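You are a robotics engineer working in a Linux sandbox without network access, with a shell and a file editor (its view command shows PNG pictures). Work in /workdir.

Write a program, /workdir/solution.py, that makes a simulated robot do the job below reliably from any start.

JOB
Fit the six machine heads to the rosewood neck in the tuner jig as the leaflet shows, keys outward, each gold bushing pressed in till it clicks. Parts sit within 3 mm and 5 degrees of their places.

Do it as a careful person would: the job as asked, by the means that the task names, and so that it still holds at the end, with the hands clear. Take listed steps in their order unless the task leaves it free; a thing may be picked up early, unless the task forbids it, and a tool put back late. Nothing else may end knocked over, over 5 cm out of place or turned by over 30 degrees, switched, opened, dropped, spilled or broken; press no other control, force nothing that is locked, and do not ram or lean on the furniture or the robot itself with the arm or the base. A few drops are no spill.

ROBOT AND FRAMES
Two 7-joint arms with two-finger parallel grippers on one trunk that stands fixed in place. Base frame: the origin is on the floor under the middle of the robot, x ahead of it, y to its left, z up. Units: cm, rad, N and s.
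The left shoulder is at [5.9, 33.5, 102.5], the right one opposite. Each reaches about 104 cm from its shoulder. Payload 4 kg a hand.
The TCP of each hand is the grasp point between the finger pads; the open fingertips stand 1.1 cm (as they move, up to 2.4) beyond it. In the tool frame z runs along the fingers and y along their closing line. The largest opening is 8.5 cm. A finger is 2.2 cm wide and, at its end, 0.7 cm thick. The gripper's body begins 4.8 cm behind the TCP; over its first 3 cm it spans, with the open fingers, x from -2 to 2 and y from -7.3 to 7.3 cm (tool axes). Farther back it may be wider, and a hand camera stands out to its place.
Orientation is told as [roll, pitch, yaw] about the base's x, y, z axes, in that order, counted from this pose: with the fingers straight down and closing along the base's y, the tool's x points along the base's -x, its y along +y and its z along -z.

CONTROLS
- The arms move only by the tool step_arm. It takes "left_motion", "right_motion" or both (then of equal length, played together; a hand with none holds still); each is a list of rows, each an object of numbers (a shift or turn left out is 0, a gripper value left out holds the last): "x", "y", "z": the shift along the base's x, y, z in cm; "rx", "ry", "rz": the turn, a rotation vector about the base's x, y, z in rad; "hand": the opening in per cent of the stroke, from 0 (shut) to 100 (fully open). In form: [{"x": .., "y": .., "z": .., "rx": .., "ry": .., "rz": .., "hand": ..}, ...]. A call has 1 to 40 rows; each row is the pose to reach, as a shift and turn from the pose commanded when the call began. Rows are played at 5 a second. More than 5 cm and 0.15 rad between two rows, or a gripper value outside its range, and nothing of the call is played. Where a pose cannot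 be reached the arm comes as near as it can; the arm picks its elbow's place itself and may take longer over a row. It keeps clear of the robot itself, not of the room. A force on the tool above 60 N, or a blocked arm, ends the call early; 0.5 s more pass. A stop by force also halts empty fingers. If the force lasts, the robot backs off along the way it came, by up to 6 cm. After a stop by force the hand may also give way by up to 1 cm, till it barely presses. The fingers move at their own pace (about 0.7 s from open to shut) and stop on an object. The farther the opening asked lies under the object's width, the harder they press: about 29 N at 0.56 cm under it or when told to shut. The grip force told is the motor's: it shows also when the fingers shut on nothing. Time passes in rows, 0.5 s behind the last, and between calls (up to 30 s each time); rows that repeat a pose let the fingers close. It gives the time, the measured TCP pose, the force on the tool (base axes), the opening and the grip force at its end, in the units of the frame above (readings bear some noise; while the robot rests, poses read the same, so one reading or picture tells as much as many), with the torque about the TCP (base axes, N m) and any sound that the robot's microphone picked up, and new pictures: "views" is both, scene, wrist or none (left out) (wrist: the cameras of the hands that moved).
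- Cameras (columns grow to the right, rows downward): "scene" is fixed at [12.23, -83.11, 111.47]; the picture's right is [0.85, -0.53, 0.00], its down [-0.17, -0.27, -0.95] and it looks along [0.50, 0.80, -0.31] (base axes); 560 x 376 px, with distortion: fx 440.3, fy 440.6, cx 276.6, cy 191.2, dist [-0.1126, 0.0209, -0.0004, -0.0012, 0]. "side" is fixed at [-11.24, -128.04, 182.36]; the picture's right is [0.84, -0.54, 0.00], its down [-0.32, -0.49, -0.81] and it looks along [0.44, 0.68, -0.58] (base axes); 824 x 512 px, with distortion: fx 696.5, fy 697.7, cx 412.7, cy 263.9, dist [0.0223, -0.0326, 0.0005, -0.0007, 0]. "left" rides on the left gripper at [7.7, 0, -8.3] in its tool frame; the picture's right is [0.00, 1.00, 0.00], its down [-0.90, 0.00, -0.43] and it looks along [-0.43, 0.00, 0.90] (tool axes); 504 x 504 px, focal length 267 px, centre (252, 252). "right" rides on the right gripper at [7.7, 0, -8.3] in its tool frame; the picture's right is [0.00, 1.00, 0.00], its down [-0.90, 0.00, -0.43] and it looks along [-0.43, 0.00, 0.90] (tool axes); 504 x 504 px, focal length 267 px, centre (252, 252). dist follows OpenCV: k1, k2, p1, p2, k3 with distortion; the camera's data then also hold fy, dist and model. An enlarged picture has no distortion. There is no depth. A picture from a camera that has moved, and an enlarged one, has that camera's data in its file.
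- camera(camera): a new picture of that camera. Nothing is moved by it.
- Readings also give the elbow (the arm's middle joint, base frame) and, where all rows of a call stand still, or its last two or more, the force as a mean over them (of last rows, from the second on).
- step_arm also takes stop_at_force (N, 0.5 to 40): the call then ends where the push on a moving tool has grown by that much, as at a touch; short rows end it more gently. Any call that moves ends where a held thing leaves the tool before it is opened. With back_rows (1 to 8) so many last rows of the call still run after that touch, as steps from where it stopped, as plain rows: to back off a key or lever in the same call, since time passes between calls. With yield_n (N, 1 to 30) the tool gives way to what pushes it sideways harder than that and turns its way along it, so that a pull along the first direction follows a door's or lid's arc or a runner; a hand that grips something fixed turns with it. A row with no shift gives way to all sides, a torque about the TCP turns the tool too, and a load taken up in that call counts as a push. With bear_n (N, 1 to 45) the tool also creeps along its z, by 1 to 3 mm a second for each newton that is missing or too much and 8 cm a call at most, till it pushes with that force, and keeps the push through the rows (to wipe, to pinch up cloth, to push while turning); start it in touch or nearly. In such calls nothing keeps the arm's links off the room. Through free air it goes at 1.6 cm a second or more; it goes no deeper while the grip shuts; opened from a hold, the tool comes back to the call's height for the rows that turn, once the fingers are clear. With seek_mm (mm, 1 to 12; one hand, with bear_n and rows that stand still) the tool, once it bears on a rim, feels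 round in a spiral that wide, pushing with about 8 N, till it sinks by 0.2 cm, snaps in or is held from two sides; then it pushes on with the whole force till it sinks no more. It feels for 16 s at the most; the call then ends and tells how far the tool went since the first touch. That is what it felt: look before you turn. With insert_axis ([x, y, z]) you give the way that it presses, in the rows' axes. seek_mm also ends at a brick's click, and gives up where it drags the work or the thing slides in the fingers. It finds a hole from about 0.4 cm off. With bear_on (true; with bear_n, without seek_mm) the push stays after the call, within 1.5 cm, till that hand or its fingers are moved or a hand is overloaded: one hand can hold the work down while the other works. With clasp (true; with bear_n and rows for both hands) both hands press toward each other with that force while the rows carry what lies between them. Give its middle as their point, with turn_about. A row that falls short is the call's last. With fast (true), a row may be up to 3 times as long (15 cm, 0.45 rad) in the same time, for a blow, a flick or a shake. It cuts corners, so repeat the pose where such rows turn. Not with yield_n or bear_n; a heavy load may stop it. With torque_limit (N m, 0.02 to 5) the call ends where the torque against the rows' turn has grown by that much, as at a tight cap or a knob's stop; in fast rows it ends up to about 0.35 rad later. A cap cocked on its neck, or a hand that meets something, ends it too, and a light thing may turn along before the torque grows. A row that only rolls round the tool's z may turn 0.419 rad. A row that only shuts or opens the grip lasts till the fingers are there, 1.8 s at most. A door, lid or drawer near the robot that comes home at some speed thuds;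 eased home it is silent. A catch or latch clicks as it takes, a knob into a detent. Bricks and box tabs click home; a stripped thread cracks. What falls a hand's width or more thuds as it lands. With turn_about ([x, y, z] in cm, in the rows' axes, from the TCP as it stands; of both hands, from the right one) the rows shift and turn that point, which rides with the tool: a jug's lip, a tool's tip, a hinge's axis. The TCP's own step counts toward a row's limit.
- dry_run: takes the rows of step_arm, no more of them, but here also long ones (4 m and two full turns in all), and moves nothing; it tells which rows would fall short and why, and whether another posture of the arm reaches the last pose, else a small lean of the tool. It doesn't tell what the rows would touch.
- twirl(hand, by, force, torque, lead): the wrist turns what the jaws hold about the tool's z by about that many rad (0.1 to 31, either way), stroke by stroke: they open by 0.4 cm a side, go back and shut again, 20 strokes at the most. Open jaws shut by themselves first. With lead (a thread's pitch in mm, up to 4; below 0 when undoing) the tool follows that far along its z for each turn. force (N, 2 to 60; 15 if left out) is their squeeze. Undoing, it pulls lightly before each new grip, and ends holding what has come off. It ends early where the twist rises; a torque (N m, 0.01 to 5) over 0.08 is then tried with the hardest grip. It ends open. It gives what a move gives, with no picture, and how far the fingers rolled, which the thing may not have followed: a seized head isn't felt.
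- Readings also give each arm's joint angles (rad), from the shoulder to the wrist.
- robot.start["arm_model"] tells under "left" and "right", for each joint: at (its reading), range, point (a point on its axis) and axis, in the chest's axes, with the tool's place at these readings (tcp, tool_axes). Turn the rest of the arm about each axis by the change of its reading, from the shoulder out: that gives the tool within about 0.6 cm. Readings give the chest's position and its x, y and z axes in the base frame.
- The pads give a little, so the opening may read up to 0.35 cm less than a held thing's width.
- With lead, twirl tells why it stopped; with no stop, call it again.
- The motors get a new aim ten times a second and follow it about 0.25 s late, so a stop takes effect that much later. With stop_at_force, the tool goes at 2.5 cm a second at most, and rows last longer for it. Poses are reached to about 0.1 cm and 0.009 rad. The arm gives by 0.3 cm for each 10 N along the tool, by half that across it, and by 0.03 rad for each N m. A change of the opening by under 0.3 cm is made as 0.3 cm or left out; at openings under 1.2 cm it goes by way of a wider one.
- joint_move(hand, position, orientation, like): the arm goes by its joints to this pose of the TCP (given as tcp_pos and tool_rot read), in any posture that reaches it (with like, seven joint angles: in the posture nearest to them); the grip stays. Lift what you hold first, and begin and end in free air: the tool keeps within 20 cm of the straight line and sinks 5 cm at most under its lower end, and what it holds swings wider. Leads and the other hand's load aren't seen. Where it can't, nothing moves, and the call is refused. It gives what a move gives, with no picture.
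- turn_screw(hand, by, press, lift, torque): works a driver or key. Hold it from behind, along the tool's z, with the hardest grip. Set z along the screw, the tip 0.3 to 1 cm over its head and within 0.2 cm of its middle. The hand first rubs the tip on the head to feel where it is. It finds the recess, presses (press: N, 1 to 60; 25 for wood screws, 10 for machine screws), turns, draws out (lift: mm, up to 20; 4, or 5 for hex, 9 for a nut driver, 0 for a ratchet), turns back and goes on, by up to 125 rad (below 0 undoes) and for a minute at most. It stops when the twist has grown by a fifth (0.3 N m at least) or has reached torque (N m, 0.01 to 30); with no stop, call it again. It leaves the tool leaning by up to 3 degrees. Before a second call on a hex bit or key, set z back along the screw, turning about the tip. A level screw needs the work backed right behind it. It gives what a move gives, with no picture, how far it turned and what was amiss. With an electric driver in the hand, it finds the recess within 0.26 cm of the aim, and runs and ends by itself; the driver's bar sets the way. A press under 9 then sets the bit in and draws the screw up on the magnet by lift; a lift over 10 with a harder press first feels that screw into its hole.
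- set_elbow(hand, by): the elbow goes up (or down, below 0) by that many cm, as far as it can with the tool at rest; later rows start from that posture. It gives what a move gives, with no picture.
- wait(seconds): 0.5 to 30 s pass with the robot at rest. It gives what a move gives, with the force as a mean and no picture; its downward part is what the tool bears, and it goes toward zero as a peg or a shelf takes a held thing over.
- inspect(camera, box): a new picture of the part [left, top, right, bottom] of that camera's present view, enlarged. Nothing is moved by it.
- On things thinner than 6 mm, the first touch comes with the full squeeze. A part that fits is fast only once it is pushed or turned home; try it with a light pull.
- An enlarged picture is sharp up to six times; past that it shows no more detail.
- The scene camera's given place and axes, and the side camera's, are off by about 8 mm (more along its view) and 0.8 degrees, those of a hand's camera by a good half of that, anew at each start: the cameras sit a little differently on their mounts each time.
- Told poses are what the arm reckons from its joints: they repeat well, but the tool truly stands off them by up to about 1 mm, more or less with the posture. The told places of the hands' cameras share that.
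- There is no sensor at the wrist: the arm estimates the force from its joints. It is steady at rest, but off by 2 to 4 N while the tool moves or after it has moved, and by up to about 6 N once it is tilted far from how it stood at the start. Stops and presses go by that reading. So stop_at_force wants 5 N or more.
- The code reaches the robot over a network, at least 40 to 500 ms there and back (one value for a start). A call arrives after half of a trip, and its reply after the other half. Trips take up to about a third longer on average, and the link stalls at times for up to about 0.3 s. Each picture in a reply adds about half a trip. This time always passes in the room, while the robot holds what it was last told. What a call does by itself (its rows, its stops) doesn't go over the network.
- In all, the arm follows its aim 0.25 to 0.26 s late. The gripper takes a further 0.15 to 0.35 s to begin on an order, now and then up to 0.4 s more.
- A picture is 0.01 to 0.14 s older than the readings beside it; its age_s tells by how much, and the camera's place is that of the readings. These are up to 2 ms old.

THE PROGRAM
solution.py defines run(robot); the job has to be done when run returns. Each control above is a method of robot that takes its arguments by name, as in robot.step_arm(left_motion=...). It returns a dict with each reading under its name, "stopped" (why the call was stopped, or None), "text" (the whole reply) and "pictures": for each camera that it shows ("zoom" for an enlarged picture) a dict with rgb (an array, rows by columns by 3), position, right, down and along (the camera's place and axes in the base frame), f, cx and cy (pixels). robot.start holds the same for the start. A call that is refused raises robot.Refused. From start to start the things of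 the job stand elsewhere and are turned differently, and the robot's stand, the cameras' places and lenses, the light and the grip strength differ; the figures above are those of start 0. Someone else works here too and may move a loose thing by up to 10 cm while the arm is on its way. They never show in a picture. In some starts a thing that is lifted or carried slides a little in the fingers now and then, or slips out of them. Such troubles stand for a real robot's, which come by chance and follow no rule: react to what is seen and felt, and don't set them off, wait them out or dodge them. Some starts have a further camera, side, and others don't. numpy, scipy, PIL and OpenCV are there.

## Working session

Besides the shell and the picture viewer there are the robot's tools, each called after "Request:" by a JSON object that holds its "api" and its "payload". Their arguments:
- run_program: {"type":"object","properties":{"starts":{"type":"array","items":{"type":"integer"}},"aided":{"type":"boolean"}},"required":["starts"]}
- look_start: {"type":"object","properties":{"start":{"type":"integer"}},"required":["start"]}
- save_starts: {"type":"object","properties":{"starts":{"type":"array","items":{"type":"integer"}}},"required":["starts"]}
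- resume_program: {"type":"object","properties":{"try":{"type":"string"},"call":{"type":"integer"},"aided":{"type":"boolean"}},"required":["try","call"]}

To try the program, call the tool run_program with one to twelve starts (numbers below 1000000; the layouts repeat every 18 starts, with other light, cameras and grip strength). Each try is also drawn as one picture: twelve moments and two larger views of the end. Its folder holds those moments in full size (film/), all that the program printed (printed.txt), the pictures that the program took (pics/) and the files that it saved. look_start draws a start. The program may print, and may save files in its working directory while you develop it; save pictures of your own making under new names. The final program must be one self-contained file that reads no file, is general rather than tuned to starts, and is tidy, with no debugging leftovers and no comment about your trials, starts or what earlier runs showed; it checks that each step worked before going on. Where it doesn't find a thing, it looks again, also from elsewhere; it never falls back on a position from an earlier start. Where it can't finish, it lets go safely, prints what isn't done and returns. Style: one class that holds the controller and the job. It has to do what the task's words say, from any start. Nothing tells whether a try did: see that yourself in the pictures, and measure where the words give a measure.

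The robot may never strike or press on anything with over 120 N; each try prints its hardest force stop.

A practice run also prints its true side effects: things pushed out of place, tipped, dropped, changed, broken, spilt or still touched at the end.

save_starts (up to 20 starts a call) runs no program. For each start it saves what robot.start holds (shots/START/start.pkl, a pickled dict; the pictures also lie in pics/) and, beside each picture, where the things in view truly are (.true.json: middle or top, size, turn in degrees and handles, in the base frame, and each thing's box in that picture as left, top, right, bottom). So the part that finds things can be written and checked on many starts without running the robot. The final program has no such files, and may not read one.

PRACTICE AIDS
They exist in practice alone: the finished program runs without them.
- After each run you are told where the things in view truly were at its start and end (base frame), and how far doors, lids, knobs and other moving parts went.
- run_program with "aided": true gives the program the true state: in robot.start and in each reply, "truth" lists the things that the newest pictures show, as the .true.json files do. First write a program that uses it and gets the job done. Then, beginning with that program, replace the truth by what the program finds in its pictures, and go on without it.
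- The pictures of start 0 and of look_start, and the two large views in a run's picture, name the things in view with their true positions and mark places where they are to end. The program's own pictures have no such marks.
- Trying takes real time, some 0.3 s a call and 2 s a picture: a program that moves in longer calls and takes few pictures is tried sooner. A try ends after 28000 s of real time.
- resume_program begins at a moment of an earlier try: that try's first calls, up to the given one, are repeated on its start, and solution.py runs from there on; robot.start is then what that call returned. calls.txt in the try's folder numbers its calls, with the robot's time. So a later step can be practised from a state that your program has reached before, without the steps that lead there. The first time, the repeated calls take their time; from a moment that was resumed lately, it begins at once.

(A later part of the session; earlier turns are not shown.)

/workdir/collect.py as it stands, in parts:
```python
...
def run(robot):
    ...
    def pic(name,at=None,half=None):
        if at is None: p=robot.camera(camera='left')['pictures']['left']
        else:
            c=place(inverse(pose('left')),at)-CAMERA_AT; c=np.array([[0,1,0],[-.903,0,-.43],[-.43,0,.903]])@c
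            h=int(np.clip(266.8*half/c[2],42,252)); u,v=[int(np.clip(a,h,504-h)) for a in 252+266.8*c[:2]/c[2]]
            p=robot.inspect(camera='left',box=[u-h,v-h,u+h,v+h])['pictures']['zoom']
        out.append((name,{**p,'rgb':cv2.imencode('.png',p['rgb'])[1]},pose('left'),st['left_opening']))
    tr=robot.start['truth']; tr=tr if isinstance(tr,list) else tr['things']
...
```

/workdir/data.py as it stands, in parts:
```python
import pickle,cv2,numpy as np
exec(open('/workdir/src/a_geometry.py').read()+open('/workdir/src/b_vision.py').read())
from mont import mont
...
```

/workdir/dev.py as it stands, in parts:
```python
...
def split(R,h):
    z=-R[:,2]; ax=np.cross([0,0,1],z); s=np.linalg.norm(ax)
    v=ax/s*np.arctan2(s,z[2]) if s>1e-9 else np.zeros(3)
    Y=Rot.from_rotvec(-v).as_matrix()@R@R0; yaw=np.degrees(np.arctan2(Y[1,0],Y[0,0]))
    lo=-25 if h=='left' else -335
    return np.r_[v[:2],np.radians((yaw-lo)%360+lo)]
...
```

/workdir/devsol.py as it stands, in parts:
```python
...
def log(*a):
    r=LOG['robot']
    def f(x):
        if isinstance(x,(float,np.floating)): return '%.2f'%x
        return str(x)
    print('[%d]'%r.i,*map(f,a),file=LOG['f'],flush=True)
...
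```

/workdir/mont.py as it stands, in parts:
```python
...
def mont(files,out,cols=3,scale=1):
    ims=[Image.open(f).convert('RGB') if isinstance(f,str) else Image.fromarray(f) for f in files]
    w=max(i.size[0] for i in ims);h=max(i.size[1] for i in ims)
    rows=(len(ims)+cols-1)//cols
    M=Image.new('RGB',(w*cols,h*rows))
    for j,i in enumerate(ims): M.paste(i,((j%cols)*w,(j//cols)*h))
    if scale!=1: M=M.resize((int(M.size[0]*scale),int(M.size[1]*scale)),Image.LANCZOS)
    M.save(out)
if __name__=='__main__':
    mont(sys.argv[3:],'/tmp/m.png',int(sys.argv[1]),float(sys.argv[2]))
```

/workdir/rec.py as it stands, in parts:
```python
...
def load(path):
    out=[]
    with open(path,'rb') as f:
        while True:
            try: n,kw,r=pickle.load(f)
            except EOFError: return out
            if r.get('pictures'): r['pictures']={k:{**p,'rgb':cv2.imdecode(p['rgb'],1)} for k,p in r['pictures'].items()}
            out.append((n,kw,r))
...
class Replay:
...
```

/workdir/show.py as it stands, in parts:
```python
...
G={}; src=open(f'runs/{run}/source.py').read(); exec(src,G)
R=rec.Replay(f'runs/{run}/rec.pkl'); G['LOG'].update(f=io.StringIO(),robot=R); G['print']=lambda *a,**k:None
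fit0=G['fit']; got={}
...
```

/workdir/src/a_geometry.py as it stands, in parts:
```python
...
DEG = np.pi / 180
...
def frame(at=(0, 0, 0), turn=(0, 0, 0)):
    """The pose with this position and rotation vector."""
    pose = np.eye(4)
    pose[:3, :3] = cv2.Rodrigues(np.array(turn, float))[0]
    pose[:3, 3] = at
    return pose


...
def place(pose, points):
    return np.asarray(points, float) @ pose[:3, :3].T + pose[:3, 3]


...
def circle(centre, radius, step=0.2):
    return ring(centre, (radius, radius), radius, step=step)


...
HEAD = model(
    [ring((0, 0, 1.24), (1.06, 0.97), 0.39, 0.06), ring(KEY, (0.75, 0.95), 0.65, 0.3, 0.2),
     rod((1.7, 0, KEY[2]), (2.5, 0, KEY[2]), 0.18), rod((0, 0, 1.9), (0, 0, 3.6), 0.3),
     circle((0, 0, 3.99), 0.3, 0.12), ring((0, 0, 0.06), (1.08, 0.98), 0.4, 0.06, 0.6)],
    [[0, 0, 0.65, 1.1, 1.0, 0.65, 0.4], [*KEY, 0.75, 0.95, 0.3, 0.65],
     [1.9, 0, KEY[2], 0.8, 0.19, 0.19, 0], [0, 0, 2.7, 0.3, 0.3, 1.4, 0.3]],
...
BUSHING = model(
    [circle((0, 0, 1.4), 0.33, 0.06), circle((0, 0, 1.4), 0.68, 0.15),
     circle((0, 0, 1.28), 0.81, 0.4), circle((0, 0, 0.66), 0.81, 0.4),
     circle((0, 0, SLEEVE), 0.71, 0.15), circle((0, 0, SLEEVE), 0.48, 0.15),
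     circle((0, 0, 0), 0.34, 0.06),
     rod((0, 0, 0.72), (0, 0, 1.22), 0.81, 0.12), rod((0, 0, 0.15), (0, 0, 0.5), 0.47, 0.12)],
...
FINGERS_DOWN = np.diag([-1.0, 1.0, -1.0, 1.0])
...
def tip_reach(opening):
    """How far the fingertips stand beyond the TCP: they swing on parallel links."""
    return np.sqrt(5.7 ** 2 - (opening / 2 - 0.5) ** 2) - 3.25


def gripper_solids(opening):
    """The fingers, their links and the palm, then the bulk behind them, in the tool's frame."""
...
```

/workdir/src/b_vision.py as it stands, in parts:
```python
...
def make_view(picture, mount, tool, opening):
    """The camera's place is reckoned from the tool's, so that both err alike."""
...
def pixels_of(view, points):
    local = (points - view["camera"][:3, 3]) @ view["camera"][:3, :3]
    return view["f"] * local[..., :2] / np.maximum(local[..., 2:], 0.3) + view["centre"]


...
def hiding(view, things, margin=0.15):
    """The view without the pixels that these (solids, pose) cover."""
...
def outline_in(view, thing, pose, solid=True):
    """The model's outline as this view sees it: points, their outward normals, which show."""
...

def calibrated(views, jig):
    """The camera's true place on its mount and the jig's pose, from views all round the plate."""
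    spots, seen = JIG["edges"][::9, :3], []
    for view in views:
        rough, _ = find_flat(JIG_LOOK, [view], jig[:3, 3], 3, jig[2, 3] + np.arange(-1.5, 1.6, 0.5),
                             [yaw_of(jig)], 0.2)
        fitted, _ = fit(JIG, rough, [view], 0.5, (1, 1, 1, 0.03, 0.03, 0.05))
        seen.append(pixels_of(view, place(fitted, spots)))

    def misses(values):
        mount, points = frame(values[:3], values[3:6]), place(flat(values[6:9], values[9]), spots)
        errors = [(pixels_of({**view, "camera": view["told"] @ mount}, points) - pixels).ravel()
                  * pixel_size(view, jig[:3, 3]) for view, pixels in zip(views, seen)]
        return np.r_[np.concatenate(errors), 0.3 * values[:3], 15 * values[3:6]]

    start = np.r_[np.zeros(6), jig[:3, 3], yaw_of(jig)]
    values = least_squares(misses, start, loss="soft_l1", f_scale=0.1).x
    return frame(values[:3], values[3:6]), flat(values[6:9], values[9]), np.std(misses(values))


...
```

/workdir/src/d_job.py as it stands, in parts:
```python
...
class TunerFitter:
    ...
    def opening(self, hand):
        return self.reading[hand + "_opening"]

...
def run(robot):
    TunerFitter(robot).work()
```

```bash
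cd /workdir; for r in runs/013_* runs/014_* runs/015_*; do grep -A60 "held thing left" $r/log.txt | grep -m4 "held thing left\|examined" | cut -c1-110 | sed "s|^|$r |"; done; time python3 t9.py 2>&1 | cut -c1-200
```

```text
runs/014_start1 [68] move left [75.37 -3.17 84.21] [-11.89  15.71   0.72] [-0.26  0.34  4.98] [0.4, 0.8, 1.4] 0.00 stopped in 
runs/014_start1 [91] examined machine head [59.99 15.46 74.87] 0.34 6.30 0.86
runs/014_start1 [110] examined machine head [59.88 26.41 74.82] 0.75 140.93 0.84
runs/014_start1 [156] move left [70.47 -6.5  84.3 ] [-0.03 -0.02  0.03] [ 0.06 -0.03 -0.02] [0.7, 1.1, 1.6] 0.00 stopped in ro
runs/014_start3 [435] move left [69.08 -3.43 84.13] [-1.4  10.64  0.85] [ 0.65  1.07 23.43] [0.6, 3.2, 0.1] 0.00 stopped in ro
runs/014_start3 [459] examined bushing [62.7  11.96 76.34] 179.99 119.56 0.83
runs/014_start3 [478] examined bushing [65.26 12.57 75.66] 91.51 -32.77 0.66
runs/015_start2 [108] move left [75.45 -2.1  84.24] [-15.1   26.17   0.72] [0.18 0.13 3.26] [0.3, 0.7, 0.1] 0.00 stopped in ro
runs/015_start2 [137] examined machine head [69.94 25.8  74.84] 0.50 -136.73 0.83
runs/015_start2 [143] move left [74.41  1.9  84.96] [-3.49 19.27 -0.03] [ -7.62   8.34 -93.07] [0.6, 0.3, 1.0] 0.00 stopped in
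runs/015_start2 [172] examined machine head [54.27 20.6  74.91] 0.93 -30.92 0.81
runs/015_start8 [128] move left [70.36  2.57 84.83] [ 0.04  0.02 -0.04] [0.03 0.17 0.03] [-0.9, -1.0, 0.2] 0.00 stopped in row
runs/015_start8 [157] examined machine head [65.43  2.45 77.01] 135.49 -92.04 0.73
runs/015_start8 [163] examined machine head [54.4  23.64 74.8 ] 1.00 -170.55 0.80
[' -90/-33>  69/ 45 L2.9', ' -80/  7> -59/  7 L0.5']
[' -90/-33>  70/ 45 L2.2', ' -80/  7> -59/  7 L0.5']
[' -90/-33>  70/ 45 L1.9', ' -80/  7> -59/  7 L0.5']
m 90 [76. 33. 76.] [1.  0.1 0. ] ['   7/  7> -92/  7 L1.3', '  78/ 60>-104/-29 L3.4']
b 90 [75. 19. 75.] [-0.6  0.8  0. ] [' 128/-45>  30/ 45 L3.1']
m 90 [57. 31. 76.] [-0.4  0.9  0. ] [' -65/ 67>-179/-22 L1.7']
b 180 [61. 14. 75.] [-0.  0. -1.] ['  45/ 60>  79/-14 L2.6', '  79/ 60>  75/-29 L2.1']
m 120 [54. 26. 77.] [ 0.6 -0.6 -0.5] ['FAIL']
b 90 [61. 16. 75.] [-0.2  1.   0. ] [' -80/ 60>-149/-29 L1.1']
m 90 [77. 31. 76.] [-0.4 -0.9  0. ] ['  67/ 60> -90/-29 L2.5', ' -60/  7> -59/  7 L0.5']
b 180 [79. -1. 77.] [ 0. -0. -1.] ['FAIL']
m 90 [66. 31. 76.] [-0.6 -0.8  0. ] ['  54/ 67>-120/-22 L1.7', '   0/  7> -59/  7 L0.5']
b 90 [52. 14. 75.] [ 1.  -0.1  0. ] ['  -6/-37> -74/ 52 L1.7']
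m 120 [64. 28. 77.] [ 0.5 -0.7 -0.5] ['FAIL']
b 180 [68. 29. 76.] [ 0.  0. -1.] ['  59/ 67>  80/ -7 L2.7', '-100/-45> -74/ 45 L1.7']
m 90 [75. 36. 76.] [-1.   0.1  0. ] ['  -4/  7> -84/  7 L1.0', '  95/-22> -89/ 67 L1.7']
b 90 [74. 36. 76.] [ 0.7 -0.7  0. ] [' -48/  0>  79/  0 L2.4', '  80/-37> -74/ 52 L1.7']
m 90 [80. 37. 76.] [-1.  -0.1  0. ] ['   5/ 14>  85/ 14 L2.1', '  94/ 60>-164/-29 L3.4']
b 180 [56. 37. 76.] [-0. -0. -1.] ['  75/ 60>  79/-14 L2.6', '  79/ 60>  75/-29 L2.1']
m 120 [66. 37. 77.] [-0.8 -0.4 -0.5] ['FAIL']
b 90 [74. 23. 76.] [ 0.3 -1.   0. ] [' -73/-22> -89/ 67 L1.6']
m 90 [69. 36. 76.] [-1.   0.2  0. ] [' -10/  7> -90/  7 L1.0', ' -99/ 60>-104/-29 L3.4']
b 180 [62. 15. 75.] [ 0. -0. -1.] ['  43/ 60>  79/-14 L2.6', '-100/-45> -74/ 45 L1.7']
m 90 [54.  8. 77.] [0.9 0.4 0. ] ['-157/  0>  82/  0 L1.0', '  91/ 60>-164/-29 L3.4']
b 90 [69. 29. 76.] [-0.5  0.9  0. ] [' 121/-30> -89/ 59 L1.6']
m 120 [63. 29. 77.] [ 0.8  0.2 -0.5] ['FAIL']
b 180 [82. 12. 75.] [-0.  0. -1.] ['  -3/ 15>  40/ 15 L2.8', '  59/ 67>  80/ -7 L2.7', '-100/-45>  30/ 45 L1.7']
m 90 [66. 34. 76.] [-0.6  0.8  0. ] [' 124/-30> -89/ 59 L1.7']
b 90 [77. -2. 76.] [ 0.3 -1.   0. ] ['FAIL']
m 90 [73.  9. 77.] [-0.9 -0.5  0. ] ['  28/  7> -91/  7 L1.0', ' -91/ 67>-179/-22 L1.7']
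b 180 [79. -1. 77.] [-0.  0. -1.] ['FAIL']
m 120 [67. 35. 77.] [ 0.4  0.8 -0.5] ['FAIL']
b 90 [62.  8. 75.] [-1.  -0.2  0. ] ['   9/  0>  80/  0 L0.0', '-100/-45> -74/ 45 L1.7']
m 90 [57. 35. 76.] [-0.7 -0.7  0. ] ['  48/  0> -91/  0 L1.0', '-100/ 60>-104/-29 L3.4']
b 180 [72. 36. 76.] [-0. -0. -1.] ['  63/ 60>  79/-14 L2.6', '  79/ 60>  75/-29 L2.1']
m 90 [56. 23. 76.] [-0.  1.  0.] [' -89/ 60>-179/-29 L2.3']
b 90 [57. 13. 75.] [-1.   0.2  0. ] [' -12/  0>  80/  0 L0.0', '  80/ 60>  75/-29 L2.1']
m 120 [77. 37. 77.] [-0.3  0.8 -0.5] [' -67/ 67>  72/ 52 L3.4', '  72/ 67> -90/-37 L3.4', ' -60/  7> -59/  7 L0.5']
b 180 [61.  5. 75.] [-0.  0. -1.] ['  42/ 60>  79/-14 L2.6', '  79/ 60>  75/-29 L2.1']
real	0m50.580s
user	0m51.658s
sys	0m3.033s
```

```bash
cd /workdir; cat > hl.py <<'E'
import re,glob,sys,numpy as np
for f in sorted(sum([glob.glob(f'runs/{p}*/log.txt') for p in sys.argv[1:]],[])):
    L=open(f).read().split('\n')
    for i,l in enumerate(L):
        if re.match(r'\[\d+\] held',l):
            v=np.array(re.findall(r'-?\d+\.\d*',l),float)
            if np.linalg.norm(v[3:6])>0.11 or np.linalg.norm(v[6:9])>2: print(f[5:-8],l,L[i-1][12:70] if 'truth' in L[i-1] else '')
E
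python3 hl.py 013 014 015; cat rec.py; cat rp.py
```

```text
013_start4 [47] held [-0.45 -0.16  1.46] [0.15 0.05 0.  ] [-0.39  0.54 -0.4 ] 0.93 h [('machin', [77.2, 0.8, 79.0], 0, -91.0)]
013_start4 [85] held [-0.39 -0.03  1.32] [-0.03  0.11 -0.  ] [-0.37 -1.14  0.54] 0.66 h [('machin', [69.1, 0.9, 79.0], 0, 90.0)]
013_start4 [138] held [0.04 0.26 1.53] [0.12 0.36 0.05] [-0.27 -0.42  1.37] 0.66 th [('machin', [69.1, -3.1, 79.0], 0, 90.0)]
013_start4 [141] held [0.01 0.35 1.53] [-0.02  0.09  0.01] [-1.3  -1.7   0.29] 0.69 th [('machin', [69.0, -3.2, 77.5], 0, 89.0)]
013_start4 [162] held [0.24 0.35 1.43] [0.35 0.07 0.03] [-1.38  0.45 -0.1 ] 0.72 th [('machin', [69.1, -7.1, 79.1], 0, 91.0)]
013_start4 [165] held [0.18 0.38 1.42] [ 0.04 -0.05  0.03] [-0.94  1.79 -1.98] 0.73 th [('machin', [69.0, -7.2, 77.5], 1, 91.0)]
013_start4 [291] held [-0.68  0.03  1.88] [-0.11  0.03  0.06] [ 0.39  0.52 -0.03] 0.77 th [('gold b', [68.9, -6.1, 81.1], 1, -17.0)]
013_start4 [318] held [-0.48 -0.    1.8 ] [ 0.11 -0.06  0.05] [ 0.48  0.76 -0.03] 0.86 th [('gold b', [69.2, -2.2, 81.1], 1, -142.0)]
013_start4 [345] held [-0.57 -0.02  1.75] [-0.18  0.2   0.07] [ 0.74  0.77 -0.04] 0.84 th [('gold b', [69.1, 2.3, 81.1], 0, -116.0)]
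014_start1 [139] held [-0.3   0.01  1.37] [-0.02  0.02 -0.01] [-0.45 -0.43  4.1 ] 0.87 th [('machin', [69.0, 0.7, 79.1], 0, 93.0)]
014_start1 [190] held [-0.94  0.12  2.13] [-0.26  0.12 -0.79] [ 0.2  -0.21 -0.17] 0.65 th [('machin', [69.0, -7.3, 77.5], 0, 89.0)]
014_start1 [211] held [ 0.44 -0.06  1.43] [0.06 0.01 0.02] [0.37 0.6  2.36] 0.70 th [('machin', [65.4, 18.4, 80.0], 1, 70.0)]
014_start10 [148] held [-0.36 -0.05  1.35] [ 0.05 -0.    0.  ] [-0.03 -0.4   4.73] 0.88 th [('machin', [69.0, 15.6, 79.1], 0, 94.0)]
014_start3 [109] held [0.29 0.04 1.43] [ 0.04  0.01 -0.03] [-2.21  0.13 -1.06] 0.78 th [('machin', [69.0, -4.3, 79.0], 0, 90.0)]
014_start3 [112] held [0.32 0.06 1.44] [ 0.02  0.03 -0.02] [-1.88  0.2  -0.82] 0.83 th [('machin', [69.1, -4.3, 77.5], 2, 92.0)]
014_start3 [355] held [-0.82  0.06  2.2 ] [-0.06 -0.05  0.01] [-0.45  0.17  5.69] 0.65 th [('gold b', [65.5, 13.1, 78.8], 105, 171.0)]
014_start3 [467] held [-0.66  0.06  2.22] [-0.1  -0.25  0.  ] [-0.01  0.07  3.62] 0.71 th [('gold b', [65.4, 13.1, 78.6], 105, 19.0)]
014_start6 [146] held [-0.01  0.09  1.84] [-0.1  -0.01 -0.  ] [ 0.61 -0.5   3.41] 0.81 th [('machin', [64.7, 17.7, 78.9], 90, 9.0)]
014_start6 [164] held [0.2  0.07 2.31] [0.12 0.03 0.01] [-0.27  0.24  4.02] 0.83 th [('machin', [64.5, 17.0, 79.9], 1, 52.0)]
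014_start6 [183] held [-0.28 -0.13  1.38] [0.11 0.07 0.01] [0.09 0.49 1.77] 0.78 th [('machin', [69.0, -7.2, 79.0], 0, 89.0)]
014_start6 [186] held [-0.37 -0.18  1.34] [0.   0.11 0.02] [0.06 0.19 1.7 ] 0.82 th [('machin', [69.0, -7.2, 77.4], 0, 88.0)]
014_start7 [69] held [-0.26  0.11  1.5 ] [-0.01 -0.12  0.  ] [ 0.54 -0.31  1.19] 0.91 h [('machin', [77.0, 2.7, 79.1], 0, -89.0)]
014_start7 [166] held [-0.36  0.11  1.32] [-0.12 -0.01  0.01] [ 0.12 -0.28 -0.68] 0.80 th [('machin', [69.0, 10.8, 79.0], 0, 89.0)]
014_start9 [49] held [-0.43  0.13  1.42] [-0.13 -0.01  0.02] [ 0.15 -0.99 -0.33] 0.84 h [('machin', [76.9, 0.8, 79.1], 0, -90.0)]
014_start9 [89] held [-0.39  0.12  1.44] [-0.02 -0.15 -0.01] [ 0.79 -0.09  1.43] 0.91 h [('machin', [77.0, -7.3, 79.0], 0, -89.0)]
014_start9 [151] held [0.39 0.06 1.44] [ 0.06  0.11 -0.02] [-1.67  0.74 -0.76] 0.73 th [('machin', [69.1, -3.1, 79.1], 0, 91.0)]
014_start9 [154] held [0.41 0.17 1.44] [ 0.11  0.02 -0.  ] [-1.49  2.04 -2.3 ] 0.77 th [('machin', [69.0, -3.3, 77.5], 2, 91.0)]
014_start9 [171] held [-0.43  0.1   1.48] [-0.06 -0.11 -0.02] [ 0.63 -1.7  -0.24] 0.65 th [('machin', [69.1, -7.2, 79.0], 0, 90.0)]
015_start0 [91] held [-0.39  0.07  1.46] [-0.04 -0.11 -0.  ] [ 0.05 -0.32 -0.1 ] 0.86 h [('machin', [77.0, -7.4, 79.0], 0, -90.0)]
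015_start0 [151] held [-0.37  0.1   1.47] [ 0.1  -0.05 -0.  ] [ 0.38 -0.36 -0.22] 0.72 th [('machin', [64.0, 18.6, 80.0], 0, 70.0)]
015_start11 [150] held [-0.26 -0.18  1.36] [0.16 0.07 0.01] [-0.11  0.38  2.25] 0.73 th [('machin', [69.1, 2.8, 79.1], 0, 89.0)]
015_start11 [321] held [-0.4  -0.02  1.74] [-0.15  0.02  0.04] [ 0.03  0.93 -0.  ] 0.87 th [('gold b', [74.6, 10.8, 81.1], 0, -66.0)]
015_start12 [74] held [-0.47  0.12  1.46] [ 0.05 -0.11 -0.01] [0.3  0.53 1.12] 0.78 h [('machin', [77.0, 5.7, 79.1], 1, -90.0)]
015_start2 [220] held [-0.32 -0.16  1.51] [0.14 0.08 0.01] [-0.61  0.54  1.89] 0.80 th [('machin', [69.0, -2.2, 79.1], 0, 90.0)]
015_start2 [294] held [-0.67  0.    1.74] [-0.09  0.05  0.04] [ 0.31  0.7  -0.02] 0.88 th [('gold b', [74.6, 2.3, 81.1], 0, 172.0)]
015_start5 [132] held [-0.51  0.02  1.43] [-0.02  0.04  0.  ] [-0.17 -0.44  6.74] 0.92 th [('machin', [69.0, -4.3, 79.0], 0, 97.0)]
015_start8 [171] held [-0.39 -0.13  1.35] [0.1  0.08 0.  ] [-0.85 -0.62  1.87] 0.74 th [('machin', [69.1, 1.7, 79.1], 0, 90.0)]
import pickle,time,cv2,numpy as np
class Rec:
    def __init__(s,robot):
        s.i=0; s._r=robot; s.start=robot.start; s.Refused=robot.Refused; s._f=open('rec.pkl','wb'); s._put('start',{},robot.start)
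    def _put(s,n,kw,r):
        r=dict(r)
        if r.get('pictures'): r['pictures']={k:{**p,'rgb':cv2.imencode('.png',p['rgb'])[1]} for k,p in r['pictures'].items()}
        pickle.dump((n,kw,r),s._f); s._f.flush()
    def __getattr__(s,n):
        def call(**kw):
            s.i+=1
            try: r=getattr(s._r,n)(**kw)
            except s.Refused as e: s._put(n,kw,{'refused':str(e)}); raise
            s._put(n,kw,r); return r
        return call
def load(path):
    out=[]
    with open(path,'rb') as f:
        while True:
            try: n,kw,r=pickle.load(f)
            except EOFError: return out
            if r.get('pictures'): r['pictures']={k:{**p,'rgb':cv2.imdecode(p['rgb'],1)} for k,p in r['pictures'].items()}
            out.append((n,kw,r))
class End(BaseException): pass
class Replay:
    class Refused(Exception): pass
        s.calls=load(path); s.start=s.calls[0][2]; s.i=0
    def __getattr__(s,n):
        def call(**kw):
            s.i+=1
            if s.i>=len(s.calls) or s.calls[s.i][0]!=n: raise End(s.i)
            if 'refused' in s.calls[s.i][2]: raise s.Refused(s.calls[s.i][2]['refused'])
            return s.calls[s.i][2]
        return call
"""rp.py run : replay with the current build, print the log"""
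import sys,io,rec
G={}; exec(open('devsol.py').read(),G)
R=rec.Replay(f'runs/{sys.argv[1]}/rec.pkl'); G['LOG'].update(f=sys.stdout,robot=R)
if len(sys.argv)>2: exec(sys.argv[2],G)
try: G['_run'](R)
except rec.End as e: print('end',e)
```

```bash
cd /workdir; cat > hd.py <<'E'
"""collect held views"""
import sys,io,glob,pickle,numpy as np,rec
from multiprocessing import Pool
def one(run):
    G={}; exec(open(f'{run}/source.py').read(),G)
    R=rec.Replay(f'{run}/rec.pkl'); G['LOG'].update(f=io.StringIO(),robot=R); G['print']=lambda *a,**k:None
    T=G['TunerFitter']; out=[]; st={}
    pick0,ex0,look0=T.pick,T.examine_held,T.look
    def pick(s,*a): pick0(s,*a); st['first']=s.held[1]; st['n']=0
    def look(s,*a): v=look0(s,*a); st['view']=v; return v
    def ex(s):
        name=s.held[0]['name']; prior=s.held[1]
        r=ex0(s); v=dict(st['view']); v['rgb']=v['rgb'].astype(np.float16)
        tr=[t for t in R.calls[R.i][2].get('truth',[]) if 'centre' in t and name[:5] in t['name'] and np.linalg.norm(np.array(t['centre'])-r[:3,3])<3.5]
        tr.sort(key=lambda t:np.linalg.norm(np.array(t['centre'])-G['place'](r,(1.5,0,2.05) if name[0]=='m' else (0,0,.7))))
        out.append(dict(run=run[5:],i=R.i,name=name,first=st['first'],prior=prior,view=v,found=r,truth=tr[:1],n=st['n'],opening=s.opening('left'))); st['n']+=1
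        return r
    T.pick,T.examine_held,T.look=pick,ex,look
    try: G['_run'](R)
    except rec.End: pass
    return out
if __name__=='__main__':
    runs=sorted(sum([glob.glob(f'runs/{p}*') for p in sys.argv[1:]],[]))
    with Pool(4) as p: res=sum(p.map(one,runs),[])
    pickle.dump(res,open('held.pkl','wb')); print(len(res))
E
nproc; free -g | head -2; time python3 hd.py 013 014 015
```

```text
2
               total        used        free      shared  buff/cache   available
Mem:               3           0           3           0           0           3
255
real	5m59.445s
user	10m4.292s
sys	0m10.298s
```

```bash
cd /workdir; cat > hv.py <<'E'
import pickle,sys,numpy as np,cv2
from mont import mont
exec(open('src/a_geometry.py').read()+open('src/b_vision.py').read())
np.set_printoptions(precision=2,suppress=True,linewidth=200)
D=pickle.load(open('held.pkl','rb'))
def get(run,i):
    d=[d for d in D if d['run']==run and d['i']==i][0]; d['view']['rgb']=d['view']['rgb'].astype(np.float32); return d
def draw(d,poses,remask=True):
    v=d['view']; th=HEAD if d['name'][0]=='m' else BUSHING
    if remask: v=hiding({**v,'free':np.ones_like(v['free'])},[(gripper_solids(d['opening'])[:8],v['tool'])],0.04)
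    S=1.5; im=cv2.resize(np.clip(v['rgb']*1.3,0,255).astype(np.uint8),None,fx=S,fy=S,interpolation=cv2.INTER_CUBIC)
    cs,_=cv2.findContours(cv2.resize(1-v['free'],None,fx=S,fy=S),cv2.RETR_LIST,cv2.CHAIN_APPROX_NONE); cv2.drawContours(im,cs,-1,(255,255,0),1)
    for pose,col in zip(poses,[(0,255,0),(255,0,0)]):
        pts,n,sh=outline_in(v,th,pose); px=pixels_of(v,pts[sh])
        for (u,w) in px*S: cv2.circle(im,(int(u),int(w)),1,col,-1)
    cv2.putText(im,d['run']+' %d'%d['i'],(5,25),0,.8,(255,255,0),2); return im
if __name__=='__main__':
    ims=[]
    for a in sys.argv[1:]:
        r,i=a.split(':'); d=get(r,int(i)); ims.append(draw(d,[d['view']['tool']@d['first'],d['found']]))
    mont(ims,'/tmp/m.png',2,1)
E
python3 hv.py 015_start11:150 014_start9:49 013_start4:162 014_start9:171
```

```text
(no output)
```

View /tmp/m.png

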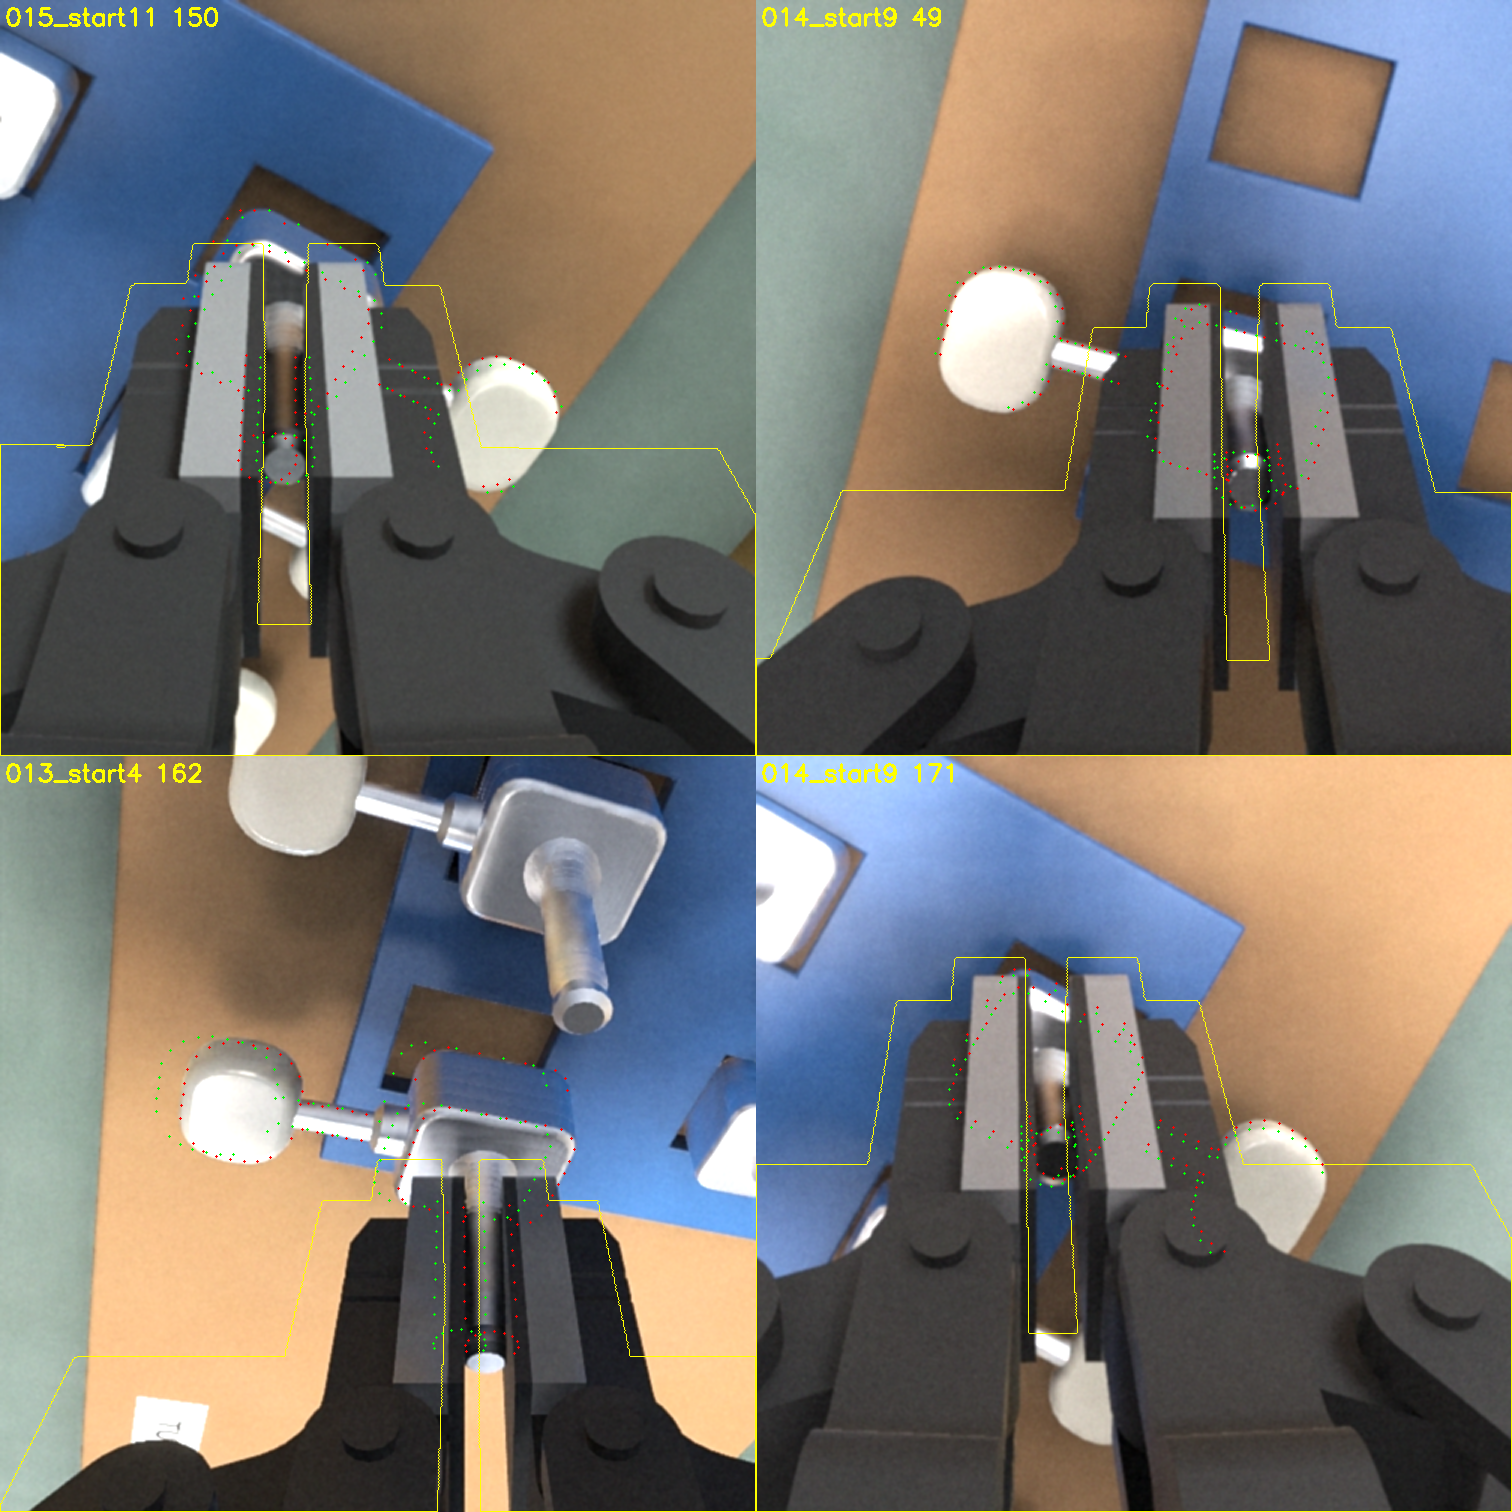

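```bash
cd /workdir; cat > fv.py <<'E'
import pickle,sys,numpy as np,cv2,rec,re
from mont import mont
exec(open('src/a_geometry.py').read()+open('src/b_vision.py').read())
np.set_printoptions(precision=2,suppress=True,linewidth=200)
def view_of(run,i,calls):
    l=[l for l in open(f'runs/{run}/log.txt') if 'calibrated' in l][0]; v=np.array(re.findall(r'-?\d+\.\d*',l),float)
    mount=frame(v[:3],v[3:6]*DEG)
    r=[c[2] for c in calls[:i+1] if 'left_tcp_pos' in c[2]][-1]
    tool=frame(r['left_tcp_pos'],Rotation.from_euler('xyz',r['left_tool_rot']).as_rotvec())@FINGERS_DOWN
    return make_view(list(calls[i][2]['pictures'].values())[0],mount,tool,r['left_opening']),r['left_opening']
if __name__=='__main__':
  ims=[]
  for a in sys.argv[1:]:
    run,i=a.split(':'); calls=rec.load(f'runs/{run}/rec.pkl'); v,op=view_of(run,int(i),calls); S=1.5
    im=cv2.resize(np.clip(255*(v['rgb']/255)**.6,0,255).astype(np.uint8),None,fx=S,fy=S,interpolation=cv2.INTER_CUBIC)
    cs,_=cv2.findContours(cv2.resize(1-v['free'],None,fx=S,fy=S),cv2.RETR_LIST,cv2.CHAIN_APPROX_NONE); cv2.drawContours(im,cs,-1,(255,255,0),1)
    t=tip_reach(op)
    for s in (1,-1):
        px=pixels_of(v,place(v['tool'],[(1.1,s*op/2,t),(-1.1,s*op/2,t),(-1.1,s*op/2,t-3.75),(1.1,s*op/2,t-3.75)]))*S
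        cv2.polylines(im,[px.astype(np.int32)],True,(255,0,0),1)
    cv2.putText(im,a+' %.2f'%op,(5,25),0,.8,(255,255,0),2); ims.append(im)
  mont(ims,'/tmp/m.png',2,1)
E
python3 fv.py 015_start11:24 015_start11:145 015_start5:24 015_start5:132
```

```text
Traceback (most recent call last):
  File "/workdir/fv.py", line 14, in <module>
    run,i=a.split(':'); calls=rec.load(f'runs/{run}/rec.pkl'); v,op=view_of(run,int(i),calls); S=1.5
                                                                    ~~~~~~~^^^^^^^^^^^^^^^^^^
  File "/workdir/fv.py", line 10, in view_of
    return make_view(list(calls[i][2]['pictures'].values())[0],mount,tool,r['left_opening']),r['left_opening']
                     ~~~~~~~~~~~~~~~~~~~~~~~~~~~~~~~~~~~~~~^^^
IndexError: list index out of range
```

View /tmp/m.png

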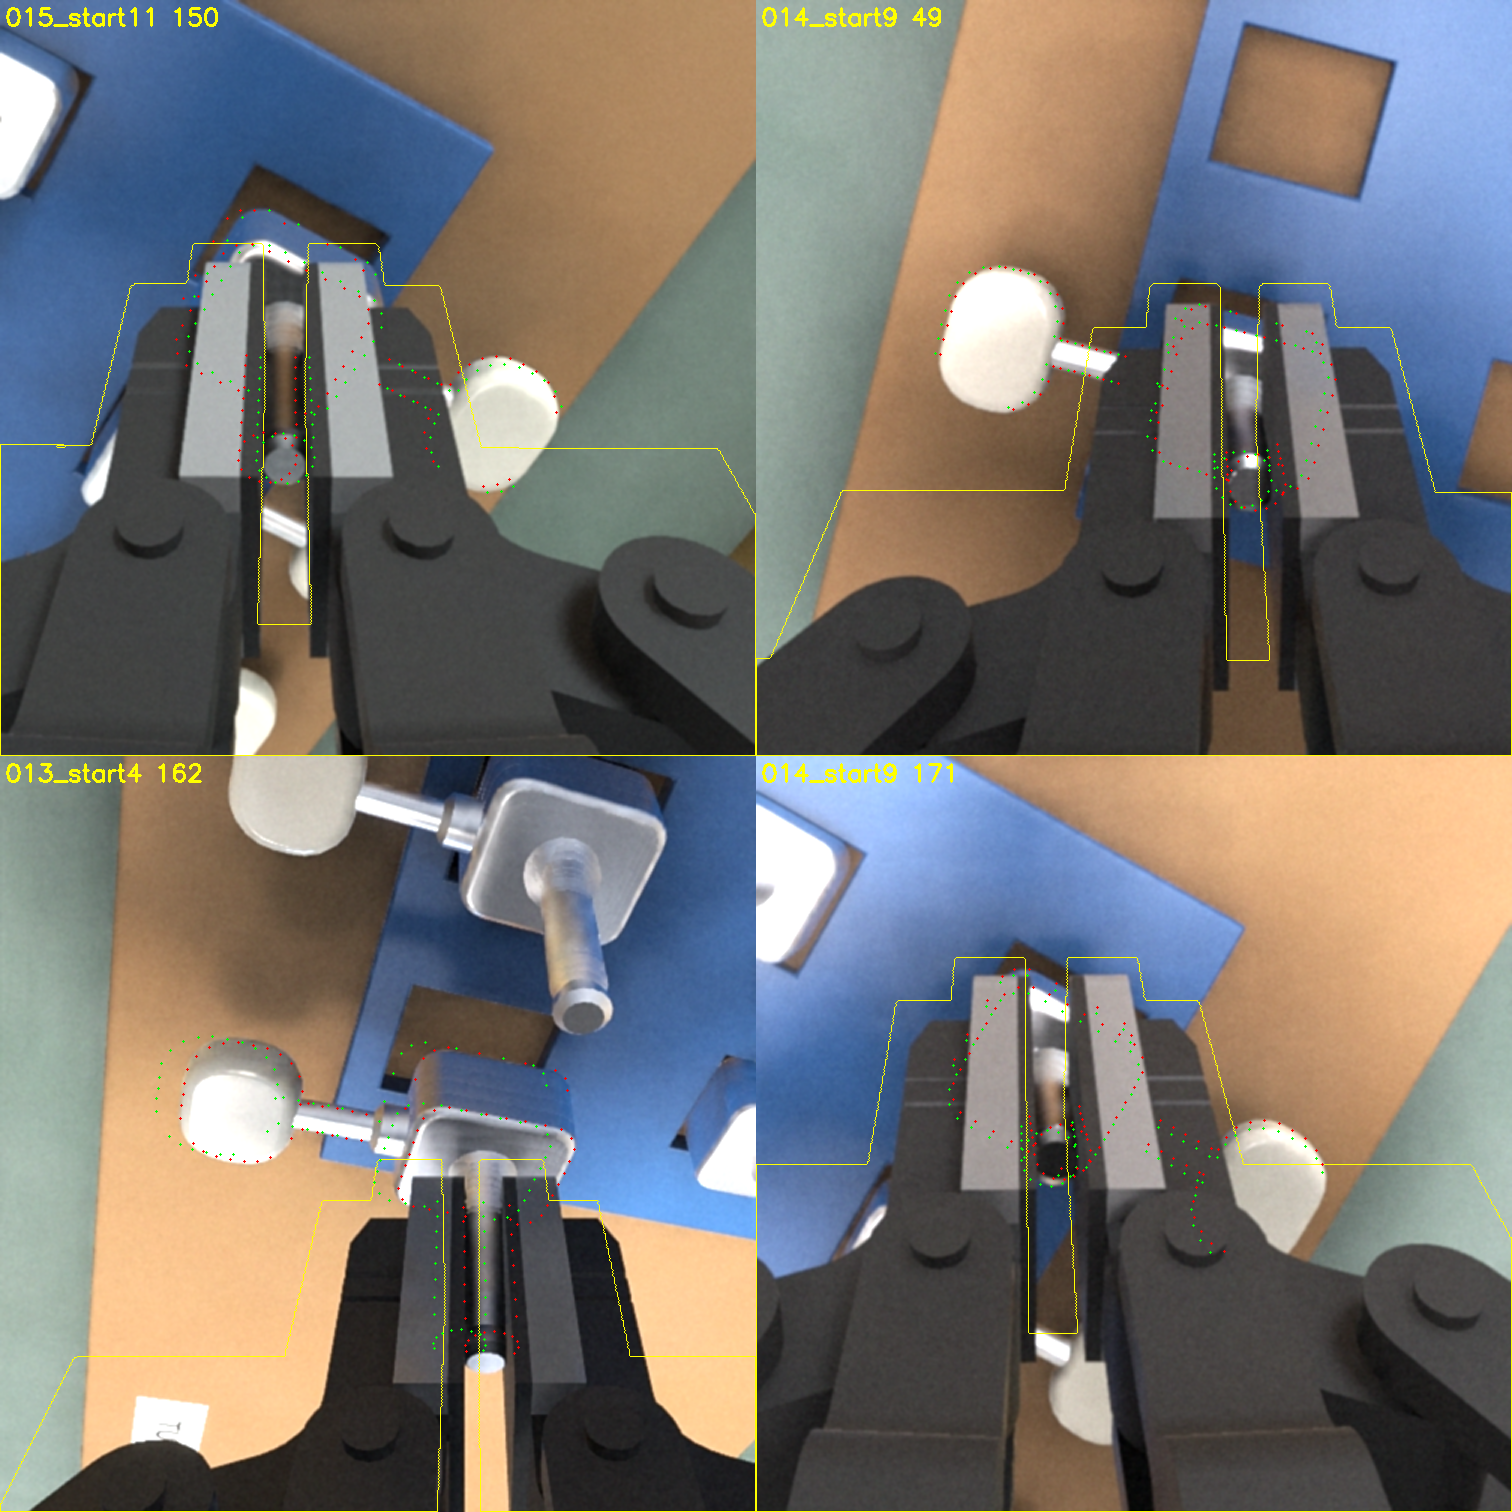

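```bash
cd /workdir; grep -n "camera\|inspect" runs/015_start11/calls.txt | sed -n '10,13p' | cut -c1-80; python3 - <<'E'
import re
s=open('/workdir/fv.py').read()
s=s.replace("calls=rec.load(f'runs/{run}/rec.pkl'); v,op","calls=rec.load(f'runs/{run}/rec.pkl'); i=[k for k in range(int(i),999) if calls[k][2].get('pictures')][0]; v,op")
s=s.replace("mont(ims,'/tmp/m.png',2,1)","mont(ims,'/tmp/m.png',2,.8)")
open('/workdir/fv.py','w').write(s)
E
python3 fv.py 015_start11:24 015_start11:145 015_start5:24 015_start5:132
```

```text
25:25 48.5 s camera
27:27 50.1 s camera
29:29 51.8 s camera
31:31 53.5 s cameraTraceback (most recent call last):
  File "/workdir/fv.py", line 14, in <module>
    run,i=a.split(':'); calls=rec.load(f'runs/{run}/rec.pkl'); i=[k for k in range(int(i),999) if calls[k][2].get('pictures')][0]; v,op=view_of(run,int(i),calls); S=1.5
                                                                                                  ~~~~~^^^
IndexError: list index out of range
```

```bash
cd /workdir; sed -i 's/range(int(i),999)/range(int(i),len(calls))/' fv.py; python3 fv.py 015_start11:24 015_start11:145 015_start5:24 015_start5:132 && echo ok
```

```text
ok
```

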